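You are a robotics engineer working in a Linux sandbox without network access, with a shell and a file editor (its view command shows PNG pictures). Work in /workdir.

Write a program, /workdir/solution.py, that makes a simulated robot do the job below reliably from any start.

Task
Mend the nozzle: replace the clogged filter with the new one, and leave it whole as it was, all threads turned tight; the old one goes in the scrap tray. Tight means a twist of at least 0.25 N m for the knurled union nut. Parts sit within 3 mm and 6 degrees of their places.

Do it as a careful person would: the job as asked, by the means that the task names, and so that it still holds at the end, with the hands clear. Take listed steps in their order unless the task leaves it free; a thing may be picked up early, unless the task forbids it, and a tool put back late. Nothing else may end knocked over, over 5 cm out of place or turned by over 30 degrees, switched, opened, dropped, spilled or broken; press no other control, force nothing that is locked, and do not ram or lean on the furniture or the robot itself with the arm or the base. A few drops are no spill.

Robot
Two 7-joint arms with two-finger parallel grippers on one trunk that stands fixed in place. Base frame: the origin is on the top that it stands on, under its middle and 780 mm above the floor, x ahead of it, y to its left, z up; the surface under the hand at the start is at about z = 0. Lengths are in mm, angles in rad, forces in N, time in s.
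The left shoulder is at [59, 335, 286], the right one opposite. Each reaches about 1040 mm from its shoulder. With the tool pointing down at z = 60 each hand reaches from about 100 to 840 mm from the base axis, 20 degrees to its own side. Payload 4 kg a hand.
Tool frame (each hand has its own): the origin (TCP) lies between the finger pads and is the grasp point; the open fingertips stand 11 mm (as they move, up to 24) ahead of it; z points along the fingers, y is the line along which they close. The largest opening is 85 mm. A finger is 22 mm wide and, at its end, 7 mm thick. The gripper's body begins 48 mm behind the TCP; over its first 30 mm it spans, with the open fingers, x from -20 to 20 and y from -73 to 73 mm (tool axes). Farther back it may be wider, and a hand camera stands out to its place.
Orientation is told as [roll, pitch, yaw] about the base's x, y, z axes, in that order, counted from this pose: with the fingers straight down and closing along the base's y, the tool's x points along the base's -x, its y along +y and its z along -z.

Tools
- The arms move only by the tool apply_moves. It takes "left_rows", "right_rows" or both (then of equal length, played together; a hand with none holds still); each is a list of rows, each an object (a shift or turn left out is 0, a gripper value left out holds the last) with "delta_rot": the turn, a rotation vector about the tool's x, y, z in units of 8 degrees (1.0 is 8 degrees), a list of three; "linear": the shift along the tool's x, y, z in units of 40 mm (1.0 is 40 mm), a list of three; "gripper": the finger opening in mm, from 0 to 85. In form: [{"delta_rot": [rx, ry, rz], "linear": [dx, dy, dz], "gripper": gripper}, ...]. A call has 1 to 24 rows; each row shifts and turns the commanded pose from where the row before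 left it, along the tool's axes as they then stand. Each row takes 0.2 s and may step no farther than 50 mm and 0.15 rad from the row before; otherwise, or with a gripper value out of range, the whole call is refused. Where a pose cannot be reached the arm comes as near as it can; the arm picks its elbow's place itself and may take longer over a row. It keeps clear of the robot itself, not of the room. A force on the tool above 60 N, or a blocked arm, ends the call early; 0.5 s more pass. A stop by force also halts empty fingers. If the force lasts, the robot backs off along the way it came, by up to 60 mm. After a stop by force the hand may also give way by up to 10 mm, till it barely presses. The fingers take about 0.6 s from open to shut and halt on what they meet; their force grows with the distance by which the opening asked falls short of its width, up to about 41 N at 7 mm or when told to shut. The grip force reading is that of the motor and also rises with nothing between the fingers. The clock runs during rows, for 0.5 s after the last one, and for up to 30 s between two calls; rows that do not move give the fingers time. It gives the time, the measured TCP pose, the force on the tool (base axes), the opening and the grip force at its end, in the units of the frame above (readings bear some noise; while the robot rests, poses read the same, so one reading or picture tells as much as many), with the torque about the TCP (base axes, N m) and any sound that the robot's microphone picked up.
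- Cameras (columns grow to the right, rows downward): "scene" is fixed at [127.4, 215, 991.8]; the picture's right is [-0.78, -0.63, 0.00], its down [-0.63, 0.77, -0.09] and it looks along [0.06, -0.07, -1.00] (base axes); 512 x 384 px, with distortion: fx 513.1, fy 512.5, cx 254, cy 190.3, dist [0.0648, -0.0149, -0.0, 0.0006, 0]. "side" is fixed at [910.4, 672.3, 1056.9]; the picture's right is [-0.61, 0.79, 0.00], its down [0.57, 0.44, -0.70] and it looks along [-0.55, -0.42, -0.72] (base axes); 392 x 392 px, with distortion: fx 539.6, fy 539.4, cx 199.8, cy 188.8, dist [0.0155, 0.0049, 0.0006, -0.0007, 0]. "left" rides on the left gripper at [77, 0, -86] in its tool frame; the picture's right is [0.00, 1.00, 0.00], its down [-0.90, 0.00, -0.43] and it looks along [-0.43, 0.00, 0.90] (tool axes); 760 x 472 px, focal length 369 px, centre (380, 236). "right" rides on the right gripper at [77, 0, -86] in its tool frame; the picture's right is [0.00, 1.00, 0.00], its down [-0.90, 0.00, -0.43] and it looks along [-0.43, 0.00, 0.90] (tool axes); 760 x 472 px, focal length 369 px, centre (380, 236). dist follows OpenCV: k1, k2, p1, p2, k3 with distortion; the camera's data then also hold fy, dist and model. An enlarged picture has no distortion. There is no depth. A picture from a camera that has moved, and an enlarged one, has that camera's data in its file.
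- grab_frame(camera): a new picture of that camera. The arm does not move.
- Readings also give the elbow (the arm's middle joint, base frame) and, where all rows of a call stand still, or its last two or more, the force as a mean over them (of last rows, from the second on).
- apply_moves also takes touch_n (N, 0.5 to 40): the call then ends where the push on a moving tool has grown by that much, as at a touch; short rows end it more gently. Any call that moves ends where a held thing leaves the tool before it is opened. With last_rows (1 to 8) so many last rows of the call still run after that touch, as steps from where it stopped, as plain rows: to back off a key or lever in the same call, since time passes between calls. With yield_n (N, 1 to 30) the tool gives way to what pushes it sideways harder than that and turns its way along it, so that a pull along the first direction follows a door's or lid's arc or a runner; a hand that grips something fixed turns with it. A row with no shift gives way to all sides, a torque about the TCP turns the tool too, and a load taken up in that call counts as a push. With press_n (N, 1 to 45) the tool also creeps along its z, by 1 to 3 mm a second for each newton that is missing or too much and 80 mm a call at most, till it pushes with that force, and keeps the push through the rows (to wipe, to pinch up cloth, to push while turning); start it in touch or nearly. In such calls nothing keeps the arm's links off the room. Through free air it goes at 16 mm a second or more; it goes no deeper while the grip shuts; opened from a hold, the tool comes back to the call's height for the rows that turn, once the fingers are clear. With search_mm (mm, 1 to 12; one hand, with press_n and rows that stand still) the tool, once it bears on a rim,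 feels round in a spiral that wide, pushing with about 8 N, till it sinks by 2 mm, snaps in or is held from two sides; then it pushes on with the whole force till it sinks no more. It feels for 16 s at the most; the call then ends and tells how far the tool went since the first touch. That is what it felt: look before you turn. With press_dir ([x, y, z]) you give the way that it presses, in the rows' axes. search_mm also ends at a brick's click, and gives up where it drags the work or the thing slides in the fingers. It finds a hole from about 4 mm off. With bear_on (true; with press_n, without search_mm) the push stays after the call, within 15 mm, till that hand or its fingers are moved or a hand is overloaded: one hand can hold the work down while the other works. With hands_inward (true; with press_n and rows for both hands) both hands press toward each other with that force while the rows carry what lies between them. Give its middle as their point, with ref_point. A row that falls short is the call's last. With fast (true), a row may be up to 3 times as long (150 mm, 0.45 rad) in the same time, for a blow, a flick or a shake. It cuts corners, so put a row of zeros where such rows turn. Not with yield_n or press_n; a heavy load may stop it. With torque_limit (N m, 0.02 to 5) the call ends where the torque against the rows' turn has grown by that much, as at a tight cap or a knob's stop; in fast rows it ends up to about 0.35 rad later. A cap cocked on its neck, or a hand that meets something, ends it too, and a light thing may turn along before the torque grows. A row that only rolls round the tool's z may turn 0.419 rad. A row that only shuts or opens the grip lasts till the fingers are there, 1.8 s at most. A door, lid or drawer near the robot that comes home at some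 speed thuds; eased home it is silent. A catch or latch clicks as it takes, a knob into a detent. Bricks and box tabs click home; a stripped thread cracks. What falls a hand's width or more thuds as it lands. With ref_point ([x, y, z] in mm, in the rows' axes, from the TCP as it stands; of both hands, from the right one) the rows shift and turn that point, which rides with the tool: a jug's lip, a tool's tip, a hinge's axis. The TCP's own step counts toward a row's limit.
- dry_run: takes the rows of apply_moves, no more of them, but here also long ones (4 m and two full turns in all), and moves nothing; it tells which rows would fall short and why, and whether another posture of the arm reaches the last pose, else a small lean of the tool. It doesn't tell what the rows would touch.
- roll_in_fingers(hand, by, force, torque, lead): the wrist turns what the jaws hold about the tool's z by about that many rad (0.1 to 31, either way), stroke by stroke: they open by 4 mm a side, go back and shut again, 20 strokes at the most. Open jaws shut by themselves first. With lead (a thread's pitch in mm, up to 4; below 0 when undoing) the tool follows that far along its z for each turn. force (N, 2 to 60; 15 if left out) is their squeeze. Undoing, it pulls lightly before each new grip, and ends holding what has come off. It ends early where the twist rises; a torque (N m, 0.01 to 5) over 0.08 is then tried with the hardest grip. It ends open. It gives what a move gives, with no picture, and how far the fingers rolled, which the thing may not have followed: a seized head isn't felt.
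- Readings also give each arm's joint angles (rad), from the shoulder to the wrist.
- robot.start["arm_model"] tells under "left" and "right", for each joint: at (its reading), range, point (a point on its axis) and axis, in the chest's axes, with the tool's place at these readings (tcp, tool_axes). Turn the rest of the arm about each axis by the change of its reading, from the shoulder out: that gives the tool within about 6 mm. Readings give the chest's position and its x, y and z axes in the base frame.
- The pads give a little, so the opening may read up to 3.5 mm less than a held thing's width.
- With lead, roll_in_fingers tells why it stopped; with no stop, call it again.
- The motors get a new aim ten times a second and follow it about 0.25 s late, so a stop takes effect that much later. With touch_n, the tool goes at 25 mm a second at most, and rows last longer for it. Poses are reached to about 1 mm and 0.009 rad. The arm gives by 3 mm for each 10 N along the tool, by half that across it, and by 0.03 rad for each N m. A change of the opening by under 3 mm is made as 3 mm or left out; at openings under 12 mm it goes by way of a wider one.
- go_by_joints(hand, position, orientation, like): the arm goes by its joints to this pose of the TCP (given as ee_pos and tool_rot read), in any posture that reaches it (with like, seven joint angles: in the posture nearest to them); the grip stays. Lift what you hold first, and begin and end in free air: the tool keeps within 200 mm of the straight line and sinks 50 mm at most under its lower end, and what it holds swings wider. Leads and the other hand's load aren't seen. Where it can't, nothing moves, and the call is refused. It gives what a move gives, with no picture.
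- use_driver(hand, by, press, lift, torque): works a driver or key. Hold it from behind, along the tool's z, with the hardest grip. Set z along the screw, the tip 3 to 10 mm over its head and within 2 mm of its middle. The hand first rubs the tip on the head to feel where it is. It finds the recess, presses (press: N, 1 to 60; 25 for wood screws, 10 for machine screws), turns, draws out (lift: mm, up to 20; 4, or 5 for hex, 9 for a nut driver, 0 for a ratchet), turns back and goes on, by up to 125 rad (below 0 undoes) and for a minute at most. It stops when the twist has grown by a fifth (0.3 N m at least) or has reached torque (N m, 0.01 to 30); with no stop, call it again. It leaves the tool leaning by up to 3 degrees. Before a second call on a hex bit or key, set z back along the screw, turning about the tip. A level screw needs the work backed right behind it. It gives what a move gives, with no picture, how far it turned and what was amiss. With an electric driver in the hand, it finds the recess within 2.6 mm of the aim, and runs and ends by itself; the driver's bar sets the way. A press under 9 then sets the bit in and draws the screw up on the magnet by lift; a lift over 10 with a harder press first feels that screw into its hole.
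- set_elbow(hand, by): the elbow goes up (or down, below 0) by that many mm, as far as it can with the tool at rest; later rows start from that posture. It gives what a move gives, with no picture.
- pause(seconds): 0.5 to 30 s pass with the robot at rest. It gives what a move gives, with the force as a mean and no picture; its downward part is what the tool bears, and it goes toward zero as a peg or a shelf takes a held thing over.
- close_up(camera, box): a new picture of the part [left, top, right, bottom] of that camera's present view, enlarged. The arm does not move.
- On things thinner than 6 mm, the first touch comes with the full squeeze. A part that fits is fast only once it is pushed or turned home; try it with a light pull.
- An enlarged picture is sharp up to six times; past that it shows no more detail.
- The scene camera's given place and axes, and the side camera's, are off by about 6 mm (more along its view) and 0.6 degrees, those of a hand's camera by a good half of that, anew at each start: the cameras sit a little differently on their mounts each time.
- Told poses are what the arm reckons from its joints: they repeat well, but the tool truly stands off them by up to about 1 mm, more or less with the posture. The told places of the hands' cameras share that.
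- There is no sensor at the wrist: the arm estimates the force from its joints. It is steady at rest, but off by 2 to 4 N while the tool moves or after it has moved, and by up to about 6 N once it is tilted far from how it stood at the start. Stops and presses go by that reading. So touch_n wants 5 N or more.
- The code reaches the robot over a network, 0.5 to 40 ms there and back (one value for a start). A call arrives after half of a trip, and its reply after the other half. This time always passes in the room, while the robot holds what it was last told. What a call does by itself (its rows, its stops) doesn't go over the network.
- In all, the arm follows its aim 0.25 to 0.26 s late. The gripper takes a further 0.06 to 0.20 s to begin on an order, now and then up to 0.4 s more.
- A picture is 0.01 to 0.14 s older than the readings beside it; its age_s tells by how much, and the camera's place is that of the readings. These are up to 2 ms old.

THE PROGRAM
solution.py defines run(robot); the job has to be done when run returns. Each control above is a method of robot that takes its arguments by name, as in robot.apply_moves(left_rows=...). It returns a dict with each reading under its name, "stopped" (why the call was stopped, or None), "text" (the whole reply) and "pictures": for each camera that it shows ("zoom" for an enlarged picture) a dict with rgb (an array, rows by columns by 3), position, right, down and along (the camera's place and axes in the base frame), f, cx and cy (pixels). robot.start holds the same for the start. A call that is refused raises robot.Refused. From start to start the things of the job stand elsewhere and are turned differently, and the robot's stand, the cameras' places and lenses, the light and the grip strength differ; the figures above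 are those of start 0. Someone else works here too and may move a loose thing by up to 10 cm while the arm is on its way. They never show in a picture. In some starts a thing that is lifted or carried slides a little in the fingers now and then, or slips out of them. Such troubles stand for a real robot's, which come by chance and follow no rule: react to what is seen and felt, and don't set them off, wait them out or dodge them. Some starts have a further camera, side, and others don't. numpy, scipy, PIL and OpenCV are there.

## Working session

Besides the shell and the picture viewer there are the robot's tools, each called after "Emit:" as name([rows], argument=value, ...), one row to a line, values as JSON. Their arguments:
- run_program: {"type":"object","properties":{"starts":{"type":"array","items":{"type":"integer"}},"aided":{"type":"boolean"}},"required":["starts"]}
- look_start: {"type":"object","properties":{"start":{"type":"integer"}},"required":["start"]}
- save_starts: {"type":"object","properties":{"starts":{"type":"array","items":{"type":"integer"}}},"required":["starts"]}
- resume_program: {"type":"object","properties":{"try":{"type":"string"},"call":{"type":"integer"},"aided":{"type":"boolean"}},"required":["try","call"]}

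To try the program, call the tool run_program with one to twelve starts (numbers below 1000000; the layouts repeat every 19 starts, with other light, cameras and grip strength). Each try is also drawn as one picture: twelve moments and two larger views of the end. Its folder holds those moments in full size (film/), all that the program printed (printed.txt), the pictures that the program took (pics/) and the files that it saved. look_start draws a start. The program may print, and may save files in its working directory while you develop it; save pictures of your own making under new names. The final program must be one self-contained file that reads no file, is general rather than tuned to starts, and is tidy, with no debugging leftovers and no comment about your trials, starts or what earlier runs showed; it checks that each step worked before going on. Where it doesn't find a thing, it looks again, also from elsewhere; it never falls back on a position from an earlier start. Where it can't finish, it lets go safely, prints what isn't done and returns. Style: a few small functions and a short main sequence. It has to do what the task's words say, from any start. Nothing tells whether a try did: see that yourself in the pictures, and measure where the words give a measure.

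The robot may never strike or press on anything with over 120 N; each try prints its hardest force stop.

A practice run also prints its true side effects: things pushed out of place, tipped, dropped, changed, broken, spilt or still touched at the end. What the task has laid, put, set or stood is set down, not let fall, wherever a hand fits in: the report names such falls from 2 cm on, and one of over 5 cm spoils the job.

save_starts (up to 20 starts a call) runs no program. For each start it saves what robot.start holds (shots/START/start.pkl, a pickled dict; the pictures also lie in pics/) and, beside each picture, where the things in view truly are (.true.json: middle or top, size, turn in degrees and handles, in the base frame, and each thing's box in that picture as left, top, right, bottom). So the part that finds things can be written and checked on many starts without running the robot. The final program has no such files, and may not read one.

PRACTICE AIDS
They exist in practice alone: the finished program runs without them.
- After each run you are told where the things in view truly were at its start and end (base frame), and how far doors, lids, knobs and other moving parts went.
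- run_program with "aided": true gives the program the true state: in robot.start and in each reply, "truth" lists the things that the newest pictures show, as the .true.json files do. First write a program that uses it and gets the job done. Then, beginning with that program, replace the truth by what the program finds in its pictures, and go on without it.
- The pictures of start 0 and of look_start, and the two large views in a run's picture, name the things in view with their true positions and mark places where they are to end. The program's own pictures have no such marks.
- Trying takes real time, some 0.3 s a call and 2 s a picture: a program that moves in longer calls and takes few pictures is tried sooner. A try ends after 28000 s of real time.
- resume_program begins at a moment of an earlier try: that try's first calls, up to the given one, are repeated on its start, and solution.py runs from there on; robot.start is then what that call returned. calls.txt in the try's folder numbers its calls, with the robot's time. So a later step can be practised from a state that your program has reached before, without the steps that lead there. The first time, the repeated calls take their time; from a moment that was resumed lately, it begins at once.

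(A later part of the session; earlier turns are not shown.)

Emit:
run_program(starts=[1000,1001,1002,1003,1004,1005,1006,1007,1008,1009])

```text
start 1000: the program ran to its end; ended at 330 s after 199 calls; force stops 0; side effects: none; picture: runs/030_start1000/film.png
truly, at the start (base frame, mm): nozzle holder middle [206.0, -67.0, 32.0], turned -136.0 degrees; new filter middle [195.0, 187.0, 27.0], turned -80.0 degrees; nozzle tip middle [206.0, -67.0, 93.0], turned -136.0 degrees; knurled union nut middle [206.0, -67.0, 65.0], turned -136.0 degrees; scrap tray top [292.0, 168.0, 4.0], turned -91.0 degrees; first left bristle tips middle [433.0, -181.0, 148.0], slid to -0.0 (shut 0.0, open 28.0); second left bristle tips middle [467.0, -185.0, 148.0], slid to -0.0 (shut 0.0, open 28.0); near nipper jaw middle [457.0, -232.0, 171.0], turned to 7.0 degrees (shut 0.0, open 7.0); far nipper jaw middle [467.0, -232.0, 171.0], turned to 7.0 degrees (shut 0.0, open 7.0); first near bristle tips middle [414.0, -206.0, 147.0], slid to -0.0 (shut 0.0, open 28.0); first far bristle tips middle [496.0, -200.0, 148.0], slid to -0.0 (shut 0.0, open 28.0); second near bristle tips middle [414.0, -238.0, 147.0], slid to -0.0 (shut 0.0, open 28.0); first left bristle tuft middle [433.0, -181.0, 116.0], turned to 0.0 degrees (shut 0.0, open 50.0); second left bristle tuft middle [467.0, -185.0, 116.0], turned to 0.0 degrees (shut 0.0, open 50.0); second far bristle tips middle [502.0, -231.0, 148.0], slid to -0.0 (shut 0.0, open 28.0); first near bristle tuft middle [414.0, -206.0, 115.0], turned to 0.0 degrees (shut 0.0, open 50.0)
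truly, at the end (base frame, mm): nozzle holder middle [205.0, -68.0, 32.0], turned -136.0 degrees; new filter middle [206.0, -68.0, 71.0], turned -110.0 degrees; nozzle tip middle [205.0, -67.0, 93.0], turned -91.0 degrees; knurled union nut middle [205.0, -68.0, 65.0], turned 94.0 degrees; clogged filter middle [295.0, 168.0, 27.0], turned -106.0 degrees; scrap tray top [292.0, 168.0, 4.0], turned -91.0 degrees; near nipper jaw middle [457.0, -232.0, 171.0], turned to 7.0 degrees (shut 0.0, open 7.0); far nipper jaw middle [467.0, -232.0, 171.0], turned to 7.0 degrees (shut 0.0, open 7.0); second near bristle tips middle [414.0, -238.0, 147.0], slid to -0.0 (shut 0.0, open 28.0); first near bristle tips middle [414.0, -206.0, 147.0], slid to -0.0 (shut 0.0, open 28.0); second near bristle tuft middle [414.0, -238.0, 115.0], turned to -0.0 degrees (shut 0.0, open 50.0); second far bristle tips middle [502.0, -231.0, 148.0], slid to -0.0 (shut 0.0, open 28.0); first left bristle tips middle [433.0, -181.0, 148.0], slid to -0.0 (shut 0.0, open 28.0); first near bristle tuft middle [414.0, -206.0, 115.0], turned to 0.0 degrees (shut 0.0, open 50.0); first far bristle tips middle [496.0, -200.0, 148.0], slid to -0.0 (shut 0.0, open 28.0); second left bristle tips middle [467.0, -185.0, 148.0], slid to -0.0 (shut 0.0, open 28.0)
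truly, parts that move: first left bristle tips slides from 0 (shut) to 28 (open) mm: -0 at the start, -0 to -0 on the way, -0 at the end; second left bristle tips slides from 0 (shut) to 28 (open) mm: -0 at the start, -0 to -0 on the way, -0 at the end; near nipper jaw turns from 0 (shut) to 7 (open) degrees: 7 at the start, 7 to 7 on the way, 7 at the end; far nipper jaw turns from 0 (shut) to 7 (open) degrees: 7 at the start, 7 to 7 on the way, 7 at the end; first near bristle tips slides from 0 (shut) to 28 (open) mm: -0 at the start, -0 to -0 on the way, -0 at the end; first far bristle tips slides from 0 (shut) to 28 (open) mm: -0 at the start, -0 to -0 on the way, -0 at the end; second near bristle tips slides from 0 (shut) to 28 (open) mm: -0 at the start, -0 to -0 on the way, -0 at the end; first left bristle tuft turns from 0 (shut) to 50 (open) degrees: 0 at the start, 0 to 0 on the way, 0 at the end
The nozzle is mended.

start 1001: the program ran to its end; ended at 300 s after 189 calls; force stops 0; side effects: none; picture: runs/030_start1001/film.png
truly, at the start (base frame, mm): nozzle holder middle [319.0, 304.0, 32.0], turned -145.0 degrees; new filter middle [263.0, 479.0, 27.0], turned -99.0 degrees; nozzle tip middle [319.0, 304.0, 93.0], turned -145.0 degrees; knurled union nut middle [319.0, 304.0, 65.0], turned -145.0 degrees; scrap tray top [374.0, 480.0, 4.0], turned -93.0 degrees; second near bristle tips middle [464.0, 62.0, 147.0], slid to -0.0 (shut 0.0, open 28.0); near nipper jaw middle [507.0, 68.0, 171.0], turned to 7.0 degrees (shut 0.0, open 7.0); first near bristle tips middle [464.0, 94.0, 147.0], slid to -0.0 (shut 0.0, open 28.0); far nipper jaw middle [517.0, 68.0, 171.0], turned to 7.0 degrees (shut 0.0, open 7.0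); first left bristle tips middle [483.0, 119.0, 148.0], slid to -0.0 (shut 0.0, open 28.0); second near bristle tuft middle [464.0, 62.0, 115.0], turned to -0.0 degrees (shut 0.0, open 50.0); first near bristle tuft middle [464.0, 94.0, 115.0], turned to 0.0 degrees (shut 0.0, open 50.0); second left bristle tips middle [517.0, 115.0, 148.0], slid to -0.0 (shut 0.0, open 28.0); second far bristle tips middle [552.0, 69.0, 148.0], slid to -0.0 (shut 0.0, open 28.0); first left bristle tuft middle [483.0, 119.0, 116.0], turned to 0.0 degrees (shut 0.0, open 50.0); first far bristle tips middle [546.0, 100.0, 148.0], slid to -0.0 (shut 0.0, open 28.0)
truly, at the end (base frame, mm): nozzle holder middle [319.0, 304.0, 32.0], turned -145.0 degrees; new filter middle [319.0, 304.0, 71.0], turned -115.0 degrees; nozzle tip middle [319.0, 304.0, 93.0], turned -88.0 degrees; knurled union nut middle [319.0, 304.0, 65.0], turned 105.0 degrees; clogged filter middle [373.0, 481.0, 27.0], turned -115.0 degrees; scrap tray top [374.0, 480.0, 4.0], turned -93.0 degrees; pressure knob middle [350.0, -530.0, 112.0], turned to 200.0 degrees (shut 0.0, open 280.0); air hose middle [439.0, -233.0, 82.0]; good bin middle [360.0, 610.0, 30.0], turned -88.0 degrees; terminal block middle [474.0, -314.0, 7.0], turned -72.0 degrees; terminal block middle [456.0, -294.0, 7.0], turned -82.0 degrees; filter stand middle [263.0, 479.0, 7.0], turned -99.0 degrees; finished component middle [401.0, -207.0, 27.0], turned -90.0 degrees; air hose middle [537.0, -262.0, 34.0]; finished component middle [444.0, -207.0, 27.0], turned -91.0 degrees; reject bin middle [360.0, 740.0, 30.0], turned -90.0 degrees
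truly, parts that move: second near bristle tips slides from 0 (shut) to 28 (open) mm: -0 at the start, -0 to -0 on the way, -0 at the end; near nipper jaw turns from 0 (shut) to 7 (open) degrees: 7 at the start, 7 to 7 on the way, 7 at the end; first near bristle tips slides from 0 (shut) to 28 (open) mm: -0 at the start, -0 to -0 on the way, -0 at the end; far nipper jaw turns from 0 (shut) to 7 (open) degrees: 7 at the start, 7 to 7 on the way, 7 at the end; first left bristle tips slides from 0 (shut) to 28 (open) mm: -0 at the start, -0 to -0 on the way, -0 at the end; second near bristle tuft turns from 0 (shut) to 50 (open) degrees: -0 at the start, -0 to -0 on the way, -0 at the end; first near bristle tuft turns from 0 (shut) to 50 (open) degrees: 0 at the start, 0 to 0 on the way, 0 at the end; second left bristle tips slides from 0 (shut) to 28 (open) mm: -0 at the start, -0 to -0 on the way, -0 at the end
The nozzle is mended.

start 1002: the program ran to its end; ended at 384 s after 264 calls; force stops 0; side effects: none; picture: runs/030_start1002/film.png
truly, at the start (base frame, mm): nozzle holder middle [188.0, 295.0, 32.0], turned -114.0 degrees; new filter middle [229.0, 422.0, 27.0], turned -86.0 degrees; nozzle tip middle [188.0, 295.0, 93.0], turned -114.0 degrees; knurled union nut middle [188.0, 295.0, 65.0], turned -114.0 degrees; scrap tray top [334.0, 368.0, 4.0], turned 76.0 degrees; first near bristle tips middle [464.0, 44.0, 147.0], slid to -0.0 (shut 0.0, open 28.0); second near bristle tips middle [464.0, 12.0, 147.0], slid to -0.0 (shut 0.0, open 28.0); first left bristle tips middle [483.0, 69.0, 148.0], slid to -0.0 (shut 0.0, open 28.0); near nipper jaw middle [507.0, 18.0, 171.0], turned to 7.0 degrees (shut 0.0, open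 7.0); far nipper jaw middle [517.0, 18.0, 171.0], turned to 7.0 degrees (shut 0.0, open 7.0); first near bristle tuft middle [464.0, 44.0, 115.0], turned to 0.0 degrees (shut 0.0, open 50.0); second near bristle tuft middle [464.0, 12.0, 115.0], turned to -0.0 degrees (shut 0.0, open 50.0); second left bristle tips middle [517.0, 65.0, 148.0], slid to -0.0 (shut 0.0, open 28.0); first left bristle tuft middle [483.0, 69.0, 116.0], turned to 0.0 degrees (shut 0.0, open 50.0); first far bristle tips middle [546.0, 50.0, 148.0], slid to -0.0 (shut 0.0, open 28.0); second left bristle tuft middle [517.0, 65.0, 116.0], turned to 0.0 degrees (shut 0.0, open 50.0)
truly, at the end (base frame, mm): nozzle holder middle [187.0, 295.0, 32.0], turned -116.0 degrees; new filter middle [187.0, 295.0, 71.0], turned -58.0 degrees; nozzle tip middle [187.0, 295.0, 93.0], turned 154.0 degrees; knurled union nut middle [187.0, 295.0, 65.0], turned -20.0 degrees; clogged filter middle [333.0, 367.0, 27.0], turned -129.0 degrees; scrap tray top [334.0, 368.0, 4.0], turned 76.0 degrees; air hose middle [439.0, -283.0, 82.0]; good bin middle [360.0, 560.0, 30.0], turned -88.0 degrees; finished component middle [401.0, -257.0, 27.0], turned -90.0 degrees; terminal block middle [456.0, -344.0, 7.0], turned -82.0 degrees; terminal block middle [474.0, -364.0, 7.0], turned -72.0 degrees; finished component middle [444.0, -257.0, 27.0], turned -91.0 degrees; reject bin middle [360.0, 690.0, 30.0], turned -90.0 degrees; air hose middle [537.0, -312.0, 34.0]; finished component middle [401.0, -224.0, 27.0], turned -91.0 degrees; finished component middle [498.0, -292.0, 3.0], turned -88.0 degrees
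truly, parts that move: first near bristle tips slides from 0 (shut) to 28 (open) mm: -0 at the start, -0 to -0 on the way, -0 at the end; second near bristle tips slides from 0 (shut) to 28 (open) mm: -0 at the start, -0 to -0 on the way, -0 at the end; first left bristle tips slides from 0 (shut) to 28 (open) mm: -0 at the start, -0 to -0 on the way, -0 at the end; near nipper jaw turns from 0 (shut) to 7 (open) degrees: 7 at the start, 7 to 7 on the way, 7 at the end; far nipper jaw turns from 0 (shut) to 7 (open) degrees: 7 at the start, 7 to 7 on the way, 7 at the end; first near bristle tuft turns from 0 (shut) to 50 (open) degrees: 0 at the start, 0 to 0 on the way, 0 at the end; second near bristle tuft turns from 0 (shut) to 50 (open) degrees: -0 at the start, -0 to -0 on the way, -0 at the end; second left bristle tips slides from 0 (shut) to 28 (open) mm: -0 at the start, -0 to -0 on the way, -0 at the end
The nozzle is mended.

start 1003: the program ran to its end; ended at 337 s after 197 calls; force stops 0; side effects: none; picture: runs/030_start1003/film.png
truly, at the start (base frame, mm): nozzle holder middle [236.0, 326.0, 32.0], turned -58.0 degrees; new filter middle [172.0, 546.0, 27.0], turned -75.0 degrees; nozzle tip middle [236.0, 326.0, 93.0], turned -58.0 degrees; knurled union nut middle [236.0, 326.0, 65.0], turned -58.0 degrees; scrap tray top [300.0, 488.0, 4.0], turned 160.0 degrees; near nipper jaw middle [457.0, 118.0, 171.0], turned to 7.0 degrees (shut 0.0, open 7.0); far nipper jaw middle [467.0, 118.0, 171.0], turned to 7.0 degrees (shut 0.0, open 7.0); second near bristle tips middle [414.0, 112.0, 147.0], slid to -0.0 (shut 0.0, open 28.0); first near bristle tips middle [414.0, 144.0, 147.0], slid to -0.0 (shut 0.0, open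 28.0); second near bristle tuft middle [414.0, 112.0, 115.0], turned to -0.0 degrees (shut 0.0, open 50.0); first left bristle tips middle [433.0, 169.0, 148.0], slid to -0.0 (shut 0.0, open 28.0); second far bristle tips middle [502.0, 119.0, 148.0], slid to -0.0 (shut 0.0, open 28.0); second left bristle tips middle [467.0, 165.0, 148.0], slid to -0.0 (shut 0.0, open 28.0); first near bristle tuft middle [414.0, 144.0, 115.0], turned to 0.0 degrees (shut 0.0, open 50.0); first far bristle tips middle [496.0, 150.0, 148.0], slid to -0.0 (shut 0.0, open 28.0); parts scale tare button middle [464.0, 695.0, 19.0], slid to -0.0 (shut 0.0, open 2.0)
truly, at the end (base frame, mm): nozzle holder middle [236.0, 326.0, 32.0], turned -58.0 degrees; new filter middle [236.0, 326.0, 71.0], turned -150.0 degrees; nozzle tip middle [236.0, 326.0, 93.0], turned -59.0 degrees; knurled union nut middle [236.0, 326.0, 65.0], turned 135.0 degrees; clogged filter middle [304.0, 489.0, 27.0], turned -12.0 degrees; scrap tray top [300.0, 488.0, 4.0], turned 160.0 degrees; pressure knob middle [300.0, -480.0, 112.0], turned to 200.0 degrees (shut 0.0, open 280.0); good bin middle [310.0, 660.0, 30.0], turned -88.0 degrees; air hose middle [389.0, -183.0, 82.0]; orange tray middle [300.0, 488.0, 14.0], turned 160.0 degrees; filter stand middle [172.0, 546.0, 7.0], turned -75.0 degrees; air valve middle [300.0, -603.0, 100.0], turned to 90.0 degrees (shut 0.0, open 90.0); terminal block middle [424.0, -264.0, 7.0], turned -72.0 degrees; terminal block middle [406.0, -244.0, 7.0], turned -82.0 degrees; air hose middle [487.0, -212.0, 34.0]; reject bin middle [310.0, 790.0, 30.0], turned -90.0 degrees
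truly, parts that move: near nipper jaw turns from 0 (shut) to 7 (open) degrees: 7 at the start, 7 to 7 on the way, 7 at the end; far nipper jaw turns from 0 (shut) to 7 (open) degrees: 7 at the start, 7 to 7 on the way, 7 at the end; second near bristle tips slides from 0 (shut) to 28 (open) mm: -0 at the start, -0 to -0 on the way, -0 at the end; first near bristle tips slides from 0 (shut) to 28 (open) mm: -0 at the start, -0 to -0 on the way, -0 at the end; second near bristle tuft turns from 0 (shut) to 50 (open) degrees: -0 at the start, -0 to -0 on the way, -0 at the end; first left bristle tips slides from 0 (shut) to 28 (open) mm: -0 at the start, -0 to -0 on the way, -0 at the end; second far bristle tips slides from 0 (shut) to 28 (open) mm: -0 at the start, -0 to -0 on the way, -0 at the end; second left bristle tips slides from 0 (shut) to 28 (open) mm: -0 at the start, -0 to -0 on the way, -0 at the end
The nozzle is mended.

start 1004: the program ran to its end; ended at 327 s after 197 calls; force stops 0; side effects: none; picture: runs/030_start1004/film.png
truly, at the start (base frame, mm): nozzle holder middle [311.0, 33.0, 32.0], turned -76.0 degrees; new filter middle [202.0, 180.0, 27.0], turned -88.0 degrees; nozzle tip middle [311.0, 33.0, 93.0], turned -76.0 degrees; knurled union nut middle [311.0, 33.0, 65.0], turned -76.0 degrees; scrap tray top [293.0, 177.0, 4.0], turned -89.0 degrees; first left bristle tips middle [433.0, -181.0, 148.0], slid to -0.0 (shut 0.0, open 28.0); second left bristle tips middle [467.0, -185.0, 148.0], slid to -0.0 (shut 0.0, open 28.0); first near bristle tips middle [414.0, -206.0, 147.0], slid to -0.0 (shut 0.0, open 28.0); parts scale middle [550.0, 400.0, 9.0], turned -90.0 degrees; near nipper jaw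 middle [457.0, -232.0, 171.0], turned to 7.0 degrees (shut 0.0, open 7.0); first left bristle tuft middle [433.0, -181.0, 116.0], turned to 0.0 degrees (shut 0.0, open 50.0); far nipper jaw middle [467.0, -232.0, 171.0], turned to 7.0 degrees (shut 0.0, open 7.0); first far bristle tips middle [496.0, -200.0, 148.0], slid to -0.0 (shut 0.0, open 28.0); second near bristle tips middle [414.0, -238.0, 147.0], slid to -0.0 (shut 0.0, open 28.0); second left bristle tuft middle [467.0, -185.0, 116.0], turned to 0.0 degrees (shut 0.0, open 50.0); first near bristle tuft middle [414.0, -206.0, 115.0], turned to 0.0 degrees (shut 0.0, open 50.0)
truly, at the end (base frame, mm): nozzle holder middle [311.0, 33.0, 32.0], turned -76.0 degrees; new filter middle [311.0, 33.0, 71.0], turned -103.0 degrees; nozzle tip middle [311.0, 33.0, 93.0], turned -76.0 degrees; knurled union nut middle [311.0, 33.0, 65.0], turned 108.0 degrees; clogged filter middle [292.0, 179.0, 27.0], turned -61.0 degrees; scrap tray top [293.0, 177.0, 4.0], turned -89.0 degrees; near nipper jaw middle [457.0, -232.0, 171.0], turned to 7.0 degrees (shut 0.0, open 7.0); far nipper jaw middle [467.0, -232.0, 171.0], turned to 7.0 degrees (shut 0.0, open 7.0); second near bristle tips middle [414.0, -238.0, 147.0], slid to -0.0 (shut 0.0, open 28.0); first near bristle tips middle [414.0, -206.0, 147.0], slid to -0.0 (shut 0.0, open 28.0); second near bristle tuft middle [414.0, -238.0, 115.0], turned to -0.0 degrees (shut 0.0, open 50.0); second far bristle tips middle [502.0, -231.0, 148.0], slid to -0.0 (shut 0.0, open 28.0); first left bristle tips middle [433.0, -181.0, 148.0], slid to -0.0 (shut 0.0, open 28.0); first near bristle tuft middle [414.0, -206.0, 115.0], turned to 0.0 degrees (shut 0.0, open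 50.0); first far bristle tips middle [496.0, -200.0, 148.0], slid to -0.0 (shut 0.0, open 28.0); second left bristle tips middle [467.0, -185.0, 148.0], slid to -0.0 (shut 0.0, open 28.0)
truly, parts that move: first left bristle tips slides from 0 (shut) to 28 (open) mm: -0 at the start, -0 to -0 on the way, -0 at the end; second left bristle tips slides from 0 (shut) to 28 (open) mm: -0 at the start, -0 to -0 on the way, -0 at the end; first near bristle tips slides from 0 (shut) to 28 (open) mm: -0 at the start, -0 to -0 on the way, -0 at the end; near nipper jaw turns from 0 (shut) to 7 (open) degrees: 7 at the start, 7 to 7 on the way, 7 at the end; first left bristle tuft turns from 0 (shut) to 50 (open) degrees: 0 at the start, 0 to 0 on the way, 0 at the end; far nipper jaw turns from 0 (shut) to 7 (open) degrees: 7 at the start, 7 to 7 on the way, 7 at the end; first far bristle tips slides from 0 (shut) to 28 (open) mm: -0 at the start, -0 to -0 on the way, -0 at the end; second near bristle tips slides from 0 (shut) to 28 (open) mm: -0 at the start, -0 to -0 on the way, -0 at the end
The nozzle is mended.

start 1005: the program ran to its end; ended at 435 s after 233 calls; force stops 0; side effects: none; picture: runs/030_start1005/film.png
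truly, at the start (base frame, mm): nozzle holder middle [240.0, 375.0, 32.0], turned -59.0 degrees; new filter middle [213.0, 514.0, 27.0], turned -119.0 degrees; nozzle tip middle [240.0, 375.0, 93.0], turned -59.0 degrees; knurled union nut middle [240.0, 375.0, 65.0], turned -59.0 degrees; scrap tray top [331.0, 530.0, 4.0], turned 104.0 degrees; second near bristle tips middle [464.0, 112.0, 147.0], slid to -0.0 (shut 0.0, open 28.0); near nipper jaw middle [507.0, 118.0, 171.0], turned to 7.0 degrees (shut 0.0, open 7.0); far nipper jaw middle [517.0, 118.0, 171.0], turned to 7.0 degrees (shut 0.0, open 7.0); first near bristle tips middle [464.0, 144.0, 147.0], slid to -0.0 (shut 0.0, open 28.0); second near bristle tuft middle [464.0, 112.0, 115.0], turned to -0.0 degrees (shut 0.0, open 50.0); first left bristle tips middle [483.0, 169.0, 148.0], slid to -0.0 (shut 0.0, open 28.0); first near bristle tuft middle [464.0, 144.0, 115.0], turned to 0.0 degrees (shut 0.0, open 50.0); second far bristle tips middle [552.0, 119.0, 148.0], slid to -0.0 (shut 0.0, open 28.0); second left bristle tips middle [517.0, 165.0, 148.0], slid to -0.0 (shut 0.0, open 28.0); good bin middle [360.0, 660.0, 30.0], turned -88.0 degrees; first left bristle tuft middle [483.0, 169.0, 116.0], turned to 0.0 degrees (shut 0.0, open 50.0)
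truly, at the end (base frame, mm): nozzle holder middle [240.0, 374.0, 32.0], turned -59.0 degrees; new filter middle [241.0, 374.0, 71.0], turned -160.0 degrees; nozzle tip middle [241.0, 375.0, 93.0], turned -59.0 degrees; knurled union nut middle [240.0, 374.0, 65.0], turned 128.0 degrees; clogged filter middle [331.0, 532.0, 27.0], turned -35.0 degrees; scrap tray top [331.0, 530.0, 4.0], turned 104.0 degrees; pressure knob middle [350.0, -480.0, 112.0], turned to 200.0 degrees (shut 0.0, open 280.0); air hose middle [439.0, -183.0, 82.0]; good bin middle [360.0, 660.0, 30.0], turned -88.0 degrees; air valve middle [350.0, -603.0, 100.0], turned to 90.0 degrees (shut 0.0, open 90.0); orange tray middle [331.0, 530.0, 14.0], turned 104.0 degrees; filter stand middle [213.0, 513.0, 7.0], turned -119.0 degrees; terminal block middle [474.0, -264.0, 7.0], turned -72.0 degrees; terminal block middle [456.0, -244.0, 7.0], turned -82.0 degrees; air hose middle [537.0, -212.0, 34.0]; reject bin middle [360.0, 790.0, 30.0], turned -90.0 degrees
truly, parts that move: second near bristle tips slides from 0 (shut) to 28 (open) mm: -0 at the start, -0 to -0 on the way, -0 at the end; near nipper jaw turns from 0 (shut) to 7 (open) degrees: 7 at the start, 7 to 7 on the way, 7 at the end; far nipper jaw turns from 0 (shut) to 7 (open) degrees: 7 at the start, 7 to 7 on the way, 7 at the end; first near bristle tips slides from 0 (shut) to 28 (open) mm: -0 at the start, -0 to -0 on the way, -0 at the end; second near bristle tuft turns from 0 (shut) to 50 (open) degrees: -0 at the start, -0 to -0 on the way, -0 at the end; first left bristle tips slides from 0 (shut) to 28 (open) mm: -0 at the start, -0 to -0 on the way, -0 at the end; first near bristle tuft turns from 0 (shut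) to 50 (open) degrees: 0 at the start, 0 to 0 on the way, 0 at the end; second far bristle tips slides from 0 (shut) to 28 (open) mm: -0 at the start, -0 to -0 on the way, -0 at the end
The nozzle is mended.

start 1006: the program ran to its end; ended at 313 s after 184 calls; force stops 0; side effects: none; picture: runs/030_start1006/film.png
truly, at the start (base frame, mm): nozzle holder middle [183.0, 210.0, 32.0], turned -123.0 degrees; new filter middle [198.0, 342.0, 27.0], turned -118.0 degrees; nozzle tip middle [183.0, 210.0, 93.0], turned -123.0 degrees; knurled union nut middle [183.0, 210.0, 65.0], turned -123.0 degrees; scrap tray top [300.0, 367.0, 4.0], turned -87.0 degrees; first near bristle tips middle [414.0, -6.0, 147.0], slid to -0.0 (shut 0.0, open 28.0); first left bristle tips middle [433.0, 19.0, 148.0], slid to -0.0 (shut 0.0, open 28.0); near nipper jaw middle [457.0, -32.0, 171.0], turned to 7.0 degrees (shut 0.0, open 7.0); second near bristle tips middle [414.0, -38.0, 147.0], slid to -0.0 (shut 0.0, open 28.0); far nipper jaw middle [467.0, -32.0, 171.0], turned to 7.0 degrees (shut 0.0, open 7.0); second left bristle tips middle [467.0, 15.0, 148.0], slid to -0.0 (shut 0.0, open 28.0); first near bristle tuft middle [414.0, -6.0, 115.0], turned to 0.0 degrees (shut 0.0, open 50.0); first left bristle tuft middle [433.0, 19.0, 116.0], turned to 0.0 degrees (shut 0.0, open 50.0); second near bristle tuft middle [414.0, -38.0, 115.0], turned to -0.0 degrees (shut 0.0, open 50.0); first far bristle tips middle [496.0, 0.0, 148.0], slid to -0.0 (shut 0.0, open 28.0); second left bristle tuft middle [467.0, 15.0, 116.0], turned to 0.0 degrees (shut 0.0, open 50.0)
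truly, at the end (base frame, mm): nozzle holder middle [183.0, 210.0, 32.0], turned -123.0 degrees; new filter middle [183.0, 210.0, 71.0], turned -118.0 degrees; nozzle tip middle [182.0, 210.0, 93.0], turned -122.0 degrees; knurled union nut middle [183.0, 210.0, 65.0], turned 61.0 degrees; clogged filter middle [301.0, 369.0, 27.0], turned -138.0 degrees; scrap tray top [300.0, 367.0, 4.0], turned -87.0 degrees; air hose middle [389.0, -333.0, 82.0]; air hose middle [487.0, -362.0, 34.0]; finished component middle [394.0, -306.0, 27.0], turned -91.0 degrees; reject bin middle [310.0, 640.0, 30.0], turned -90.0 degrees; finished component middle [351.0, -307.0, 27.0], turned -90.0 degrees; terminal block middle [406.0, -393.0, 7.0], turned -82.0 degrees; good bin middle [310.0, 510.0, 30.0], turned -88.0 degrees; finished component middle [351.0, -274.0, 27.0], turned -91.0 degrees; terminal block middle [424.0, -414.0, 7.0], turned -72.0 degrees; finished component middle [448.0, -341.0, 3.0], turned -88.0 degrees
truly, parts that move: first near bristle tips slides from 0 (shut) to 28 (open) mm: -0 at the start, -0 to -0 on the way, -0 at the end; first left bristle tips slides from 0 (shut) to 28 (open) mm: -0 at the start, -0 to -0 on the way, -0 at the end; near nipper jaw turns from 0 (shut) to 7 (open) degrees: 7 at the start, 7 to 7 on the way, 7 at the end; second near bristle tips slides from 0 (shut) to 28 (open) mm: -0 at the start, -0 to -0 on the way, -0 at the end; far nipper jaw turns from 0 (shut) to 7 (open) degrees: 7 at the start, 7 to 7 on the way, 7 at the end; second left bristle tips slides from 0 (shut) to 28 (open) mm: -0 at the start, -0 to -0 on the way, -0 at the end; first near bristle tuft turns from 0 (shut) to 50 (open) degrees: 0 at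 the start, 0 to 0 on the way, 0 at the end; first left bristle tuft turns from 0 (shut) to 50 (open) degrees: 0 at the start, 0 to 0 on the way, 0 at the end
The nozzle is mended.

start 1007: the program ran to its end; ended at 311 s after 195 calls; force stops 0; side effects: none; picture: runs/030_start1007/film.png
truly, at the start (base frame, mm): nozzle holder middle [198.0, 192.0, 32.0], turned -137.0 degrees; new filter middle [218.0, 335.0, 27.0], turned -78.0 degrees; nozzle tip middle [198.0, 192.0, 93.0], turned -137.0 degrees; knurled union nut middle [198.0, 192.0, 65.0], turned -137.0 degrees; scrap tray top [355.0, 282.0, 4.0], turned -149.0 degrees; first left bristle tips middle [483.0, -31.0, 148.0], slid to -0.0 (shut 0.0, open 28.0); first near bristle tips middle [464.0, -56.0, 147.0], slid to -0.0 (shut 0.0, open 28.0); second near bristle tips middle [464.0, -88.0, 147.0], slid to -0.0 (shut 0.0, open 28.0); near nipper jaw middle [507.0, -82.0, 171.0], turned to 7.0 degrees (shut 0.0, open 7.0); second left bristle tips middle [517.0, -35.0, 148.0], slid to -0.0 (shut 0.0, open 28.0); first left bristle tuft middle [483.0, -31.0, 116.0], turned to 0.0 degrees (shut 0.0, open 50.0); first near bristle tuft middle [464.0, -56.0, 115.0], turned to 0.0 degrees (shut 0.0, open 50.0); far nipper jaw middle [517.0, -82.0, 171.0], turned to 7.0 degrees (shut 0.0, open 7.0); second near bristle tuft middle [464.0, -88.0, 115.0], turned to -0.0 degrees (shut 0.0, open 50.0); second left bristle tuft middle [517.0, -35.0, 116.0], turned to 0.0 degrees (shut 0.0, open 50.0); first far bristle tips middle [546.0, -50.0, 148.0], slid to -0.0 (shut 0.0, open 28.0)
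truly, at the end (base frame, mm): nozzle holder middle [198.0, 192.0, 32.0], turned -137.0 degrees; new filter middle [198.0, 192.0, 71.0], turned -79.0 degrees; nozzle tip middle [198.0, 192.0, 93.0], turned -108.0 degrees; knurled union nut middle [198.0, 192.0, 65.0], turned 86.0 degrees; clogged filter middle [354.0, 283.0, 27.0], turned -138.0 degrees; scrap tray top [355.0, 282.0, 4.0], turned -149.0 degrees; air hose middle [439.0, -383.0, 82.0]; finished component middle [401.0, -357.0, 27.0], turned -90.0 degrees; finished component middle [444.0, -357.0, 27.0], turned -91.0 degrees; finished component middle [401.0, -324.0, 27.0], turned -91.0 degrees; finished component middle [358.0, -291.0, 27.0], turned -88.0 degrees; finished component middle [444.0, -291.0, 27.0], turned -88.0 degrees; reject bin middle [360.0, 590.0, 30.0], turned -90.0 degrees; upper front blister tray middle [336.0, -291.0, 26.0], turned -90.0 degrees; finished component middle [401.0, -258.0, 27.0], turned -89.0 degrees; air hose middle [537.0, -412.0, 34.0]
truly, parts that move: first left bristle tips slides from 0 (shut) to 28 (open) mm: -0 at the start, -0 to -0 on the way, -0 at the end; first near bristle tips slides from 0 (shut) to 28 (open) mm: -0 at the start, -0 to -0 on the way, -0 at the end; second near bristle tips slides from 0 (shut) to 28 (open) mm: -0 at the start, -0 to -0 on the way, -0 at the end; near nipper jaw turns from 0 (shut) to 7 (open) degrees: 7 at the start, 7 to 7 on the way, 7 at the end; second left bristle tips slides from 0 (shut) to 28 (open) mm: -0 at the start, -0 to -0 on the way, -0 at the end; first left bristle tuft turns from 0 (shut) to 50 (open) degrees: 0 at the start, 0 to 0 on the way, 0 at the end; first near bristle tuft turns from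 0 (shut) to 50 (open) degrees: 0 at the start, 0 to 0 on the way, 0 at the end; far nipper jaw turns from 0 (shut) to 7 (open) degrees: 7 at the start, 7 to 7 on the way, 7 at the end
The clogged filter slipped out of the fingers; trying again.
The nozzle is mended.

start 1008: the program ran to its end; ended at 352 s after 193 calls; force stops 0; side effects: none; picture: runs/030_start1008/film.png
truly, at the start (base frame, mm): nozzle holder middle [253.0, 266.0, 32.0], turned -73.0 degrees; new filter middle [248.0, 410.0, 27.0], turned -103.0 degrees; nozzle tip middle [253.0, 266.0, 93.0], turned -73.0 degrees; knurled union nut middle [253.0, 266.0, 65.0], turned -73.0 degrees; scrap tray top [353.0, 422.0, 4.0], turned -104.0 degrees; second near bristle tips middle [464.0, 12.0, 147.0], slid to -0.0 (shut 0.0, open 28.0); first near bristle tips middle [464.0, 44.0, 147.0], slid to -0.0 (shut 0.0, open 28.0); near nipper jaw middle [507.0, 18.0, 171.0], turned to 7.0 degrees (shut 0.0, open 7.0); far nipper jaw middle [517.0, 18.0, 171.0], turned to 7.0 degrees (shut 0.0, open 7.0); first left bristle tips middle [483.0, 69.0, 148.0], slid to -0.0 (shut 0.0, open 28.0); second near bristle tuft middle [464.0, 12.0, 115.0], turned to -0.0 degrees (shut 0.0, open 50.0); first near bristle tuft middle [464.0, 44.0, 115.0], turned to 0.0 degrees (shut 0.0, open 50.0); second left bristle tips middle [517.0, 65.0, 148.0], slid to -0.0 (shut 0.0, open 28.0); first left bristle tuft middle [483.0, 69.0, 116.0], turned to 0.0 degrees (shut 0.0, open 50.0); first far bristle tips middle [546.0, 50.0, 148.0], slid to -0.0 (shut 0.0, open 28.0); second far bristle tips middle [552.0, 19.0, 148.0], slid to -0.0 (shut 0.0, open 28.0)
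truly, at the end (base frame, mm): nozzle holder middle [253.0, 266.0, 32.0], turned -73.0 degrees; new filter middle [253.0, 266.0, 71.0], turned -148.0 degrees; nozzle tip middle [254.0, 266.0, 93.0], turned -149.0 degrees; knurled union nut middle [253.0, 266.0, 65.0], turned 34.0 degrees; clogged filter middle [353.0, 422.0, 27.0], turned -43.0 degrees; scrap tray top [353.0, 422.0, 4.0], turned -104.0 degrees; air hose middle [439.0, -283.0, 82.0]; pressure knob middle [350.0, -580.0, 112.0], turned to 200.0 degrees (shut 0.0, open 280.0); good bin middle [360.0, 560.0, 30.0], turned -88.0 degrees; finished component middle [401.0, -257.0, 27.0], turned -90.0 degrees; terminal block middle [456.0, -344.0, 7.0], turned -82.0 degrees; terminal block middle [474.0, -364.0, 7.0], turned -72.0 degrees; finished component middle [444.0, -257.0, 27.0], turned -91.0 degrees; air hose middle [537.0, -312.0, 34.0]; reject bin middle [360.0, 690.0, 30.0], turned -90.0 degrees; finished component middle [401.0, -224.0, 27.0], turned -91.0 degrees
truly, parts that move: second near bristle tips slides from 0 (shut) to 28 (open) mm: -0 at the start, -0 to -0 on the way, -0 at the end; first near bristle tips slides from 0 (shut) to 28 (open) mm: -0 at the start, -0 to -0 on the way, -0 at the end; near nipper jaw turns from 0 (shut) to 7 (open) degrees: 7 at the start, 7 to 7 on the way, 7 at the end; far nipper jaw turns from 0 (shut) to 7 (open) degrees: 7 at the start, 7 to 7 on the way, 7 at the end; first left bristle tips slides from 0 (shut) to 28 (open) mm: -0 at the start, -0 to -0 on the way, -0 at the end; second near bristle tuft turns from 0 (shut) to 50 (open) degrees: -0 at the start, -0 to -0 on the way, -0 at the end; first near bristle tuft turns from 0 (shut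) to 50 (open) degrees: 0 at the start, 0 to 0 on the way, 0 at the end; second left bristle tips slides from 0 (shut) to 28 (open) mm: -0 at the start, -0 to -0 on the way, -0 at the end
The nozzle is mended.

start 1009: the program ran to its end; ended at 321 s after 196 calls; force stops 0; side effects: none; picture: runs/030_start1009/film.png
truly, at the start (base frame, mm): nozzle holder middle [222.0, -28.0, 32.0], turned -111.0 degrees; new filter middle [189.0, 188.0, 27.0], turned -71.0 degrees; nozzle tip middle [222.0, -28.0, 93.0], turned -111.0 degrees; knurled union nut middle [222.0, -28.0, 65.0], turned -111.0 degrees; scrap tray top [310.0, 141.0, 4.0], turned -77.0 degrees; near nipper jaw middle [457.0, -232.0, 171.0], turned to 7.0 degrees (shut 0.0, open 7.0); far nipper jaw middle [467.0, -232.0, 171.0], turned to 7.0 degrees (shut 0.0, open 7.0); first left bristle tips middle [433.0, -181.0, 148.0], slid to -0.0 (shut 0.0, open 28.0); second left bristle tips middle [467.0, -185.0, 148.0], slid to -0.0 (shut 0.0, open 28.0); first near bristle tips middle [414.0, -206.0, 147.0], slid to -0.0 (shut 0.0, open 28.0); first far bristle tips middle [496.0, -200.0, 148.0], slid to -0.0 (shut 0.0, open 28.0); second near bristle tips middle [414.0, -238.0, 147.0], slid to -0.0 (shut 0.0, open 28.0); second far bristle tips middle [502.0, -231.0, 148.0], slid to -0.0 (shut 0.0, open 28.0); first left bristle tuft middle [433.0, -181.0, 116.0], turned to 0.0 degrees (shut 0.0, open 50.0); first near bristle tuft middle [414.0, -206.0, 115.0], turned to 0.0 degrees (shut 0.0, open 50.0); first far bristle tuft middle [496.0, -200.0, 115.0], turned to -0.0 degrees (shut 0.0, open 50.0)
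truly, at the end (base frame, mm): nozzle holder middle [222.0, -28.0, 32.0], turned -112.0 degrees; new filter middle [222.0, -27.0, 71.0], turned -102.0 degrees; nozzle tip middle [223.0, -27.0, 93.0], turned -68.0 degrees; knurled union nut middle [222.0, -28.0, 65.0], turned 118.0 degrees; clogged filter middle [314.0, 143.0, 27.0], turned -81.0 degrees; scrap tray top [311.0, 141.0, 4.0], turned -77.0 degrees; near nipper jaw middle [457.0, -232.0, 171.0], turned to 7.0 degrees (shut 0.0, open 7.0); far nipper jaw middle [467.0, -232.0, 171.0], turned to 7.0 degrees (shut 0.0, open 7.0); second near bristle tips middle [414.0, -238.0, 147.0], slid to -0.0 (shut 0.0, open 28.0); first near bristle tips middle [414.0, -206.0, 147.0], slid to -0.0 (shut 0.0, open 28.0); second near bristle tuft middle [414.0, -238.0, 115.0], turned to -0.0 degrees (shut 0.0, open 50.0); second far bristle tips middle [502.0, -231.0, 148.0], slid to -0.0 (shut 0.0, open 28.0); first left bristle tips middle [433.0, -181.0, 148.0], slid to -0.0 (shut 0.0, open 28.0); first near bristle tuft middle [414.0, -206.0, 115.0], turned to 0.0 degrees (shut 0.0, open 50.0); first far bristle tips middle [496.0, -200.0, 148.0], slid to -0.0 (shut 0.0, open 28.0); second left bristle tips middle [467.0, -185.0, 148.0], slid to -0.0 (shut 0.0, open 28.0)
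truly, parts that move: near nipper jaw turns from 0 (shut) to 7 (open) degrees: 7 at the start, 7 to 7 on the way, 7 at the end; far nipper jaw turns from 0 (shut) to 7 (open) degrees: 7 at the start, 7 to 7 on the way, 7 at the end; first left bristle tips slides from 0 (shut) to 28 (open) mm: -0 at the start, -0 to -0 on the way, -0 at the end; second left bristle tips slides from 0 (shut) to 28 (open) mm: -0 at the start, -0 to -0 on the way, -0 at the end; first near bristle tips slides from 0 (shut) to 28 (open) mm: -0 at the start, -0 to -0 on the way, -0 at the end; first far bristle tips slides from 0 (shut) to 28 (open) mm: -0 at the start, -0 to -0 on the way, -0 at the end; second near bristle tips slides from 0 (shut) to 28 (open) mm: -0 at the start, -0 to -0 on the way, -0 at the end; second far bristle tips slides from 0 (shut) to 28 (open) mm: -0 at the start, -0 to -0 on the way, -0 at the end
The nozzle is mended.
```

View /workdir/runs/030_start1007/film.png

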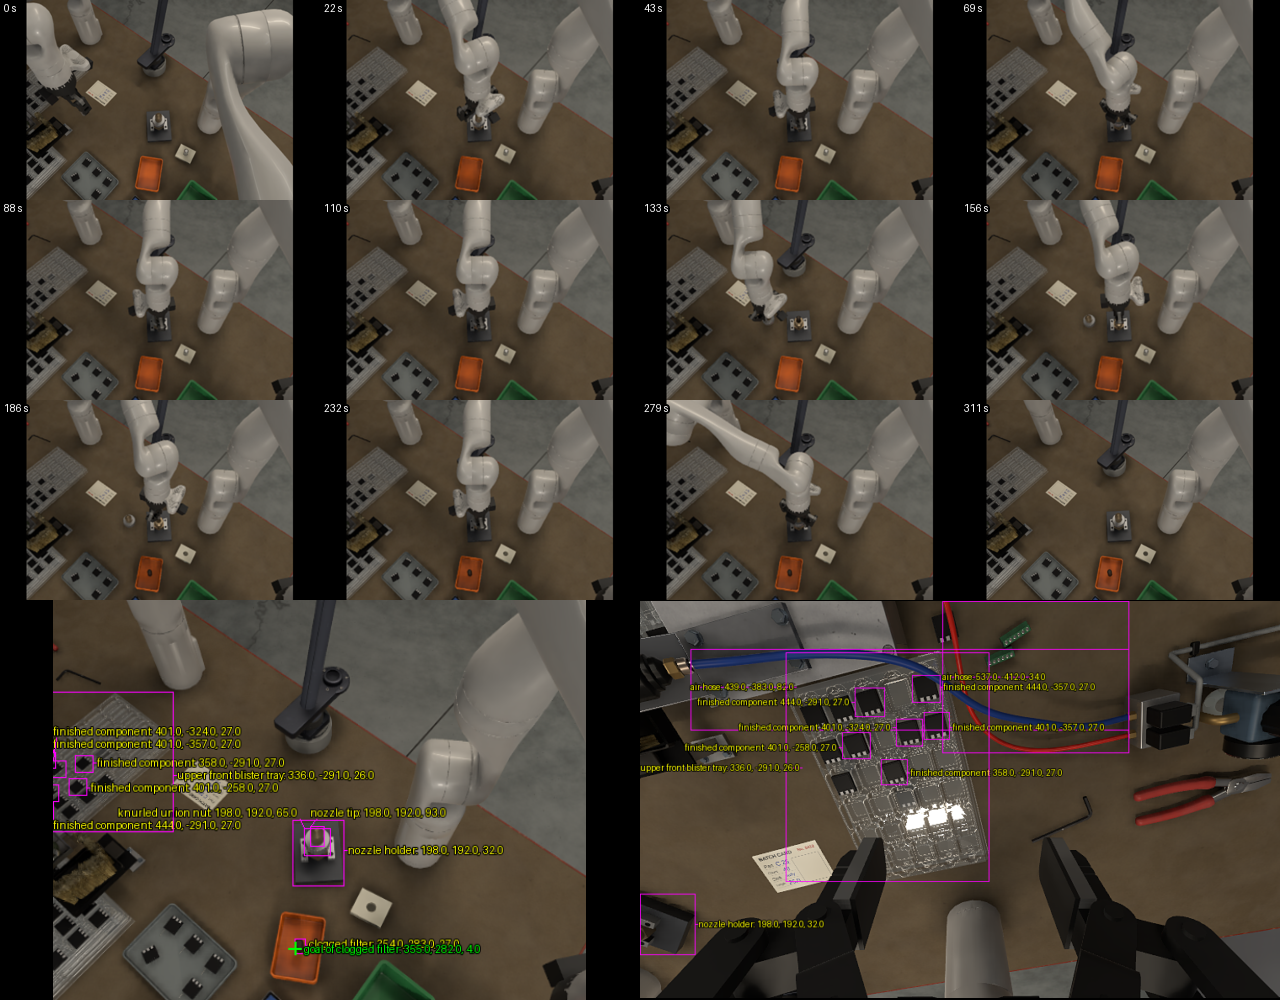

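```bash
cd /workdir && cat runs/030_start1007/printed.txt; cmp solution.py final_030.py && echo same
```

```text
The clogged filter slipped out of the fingers; trying again.
The nozzle is mended.
same
```

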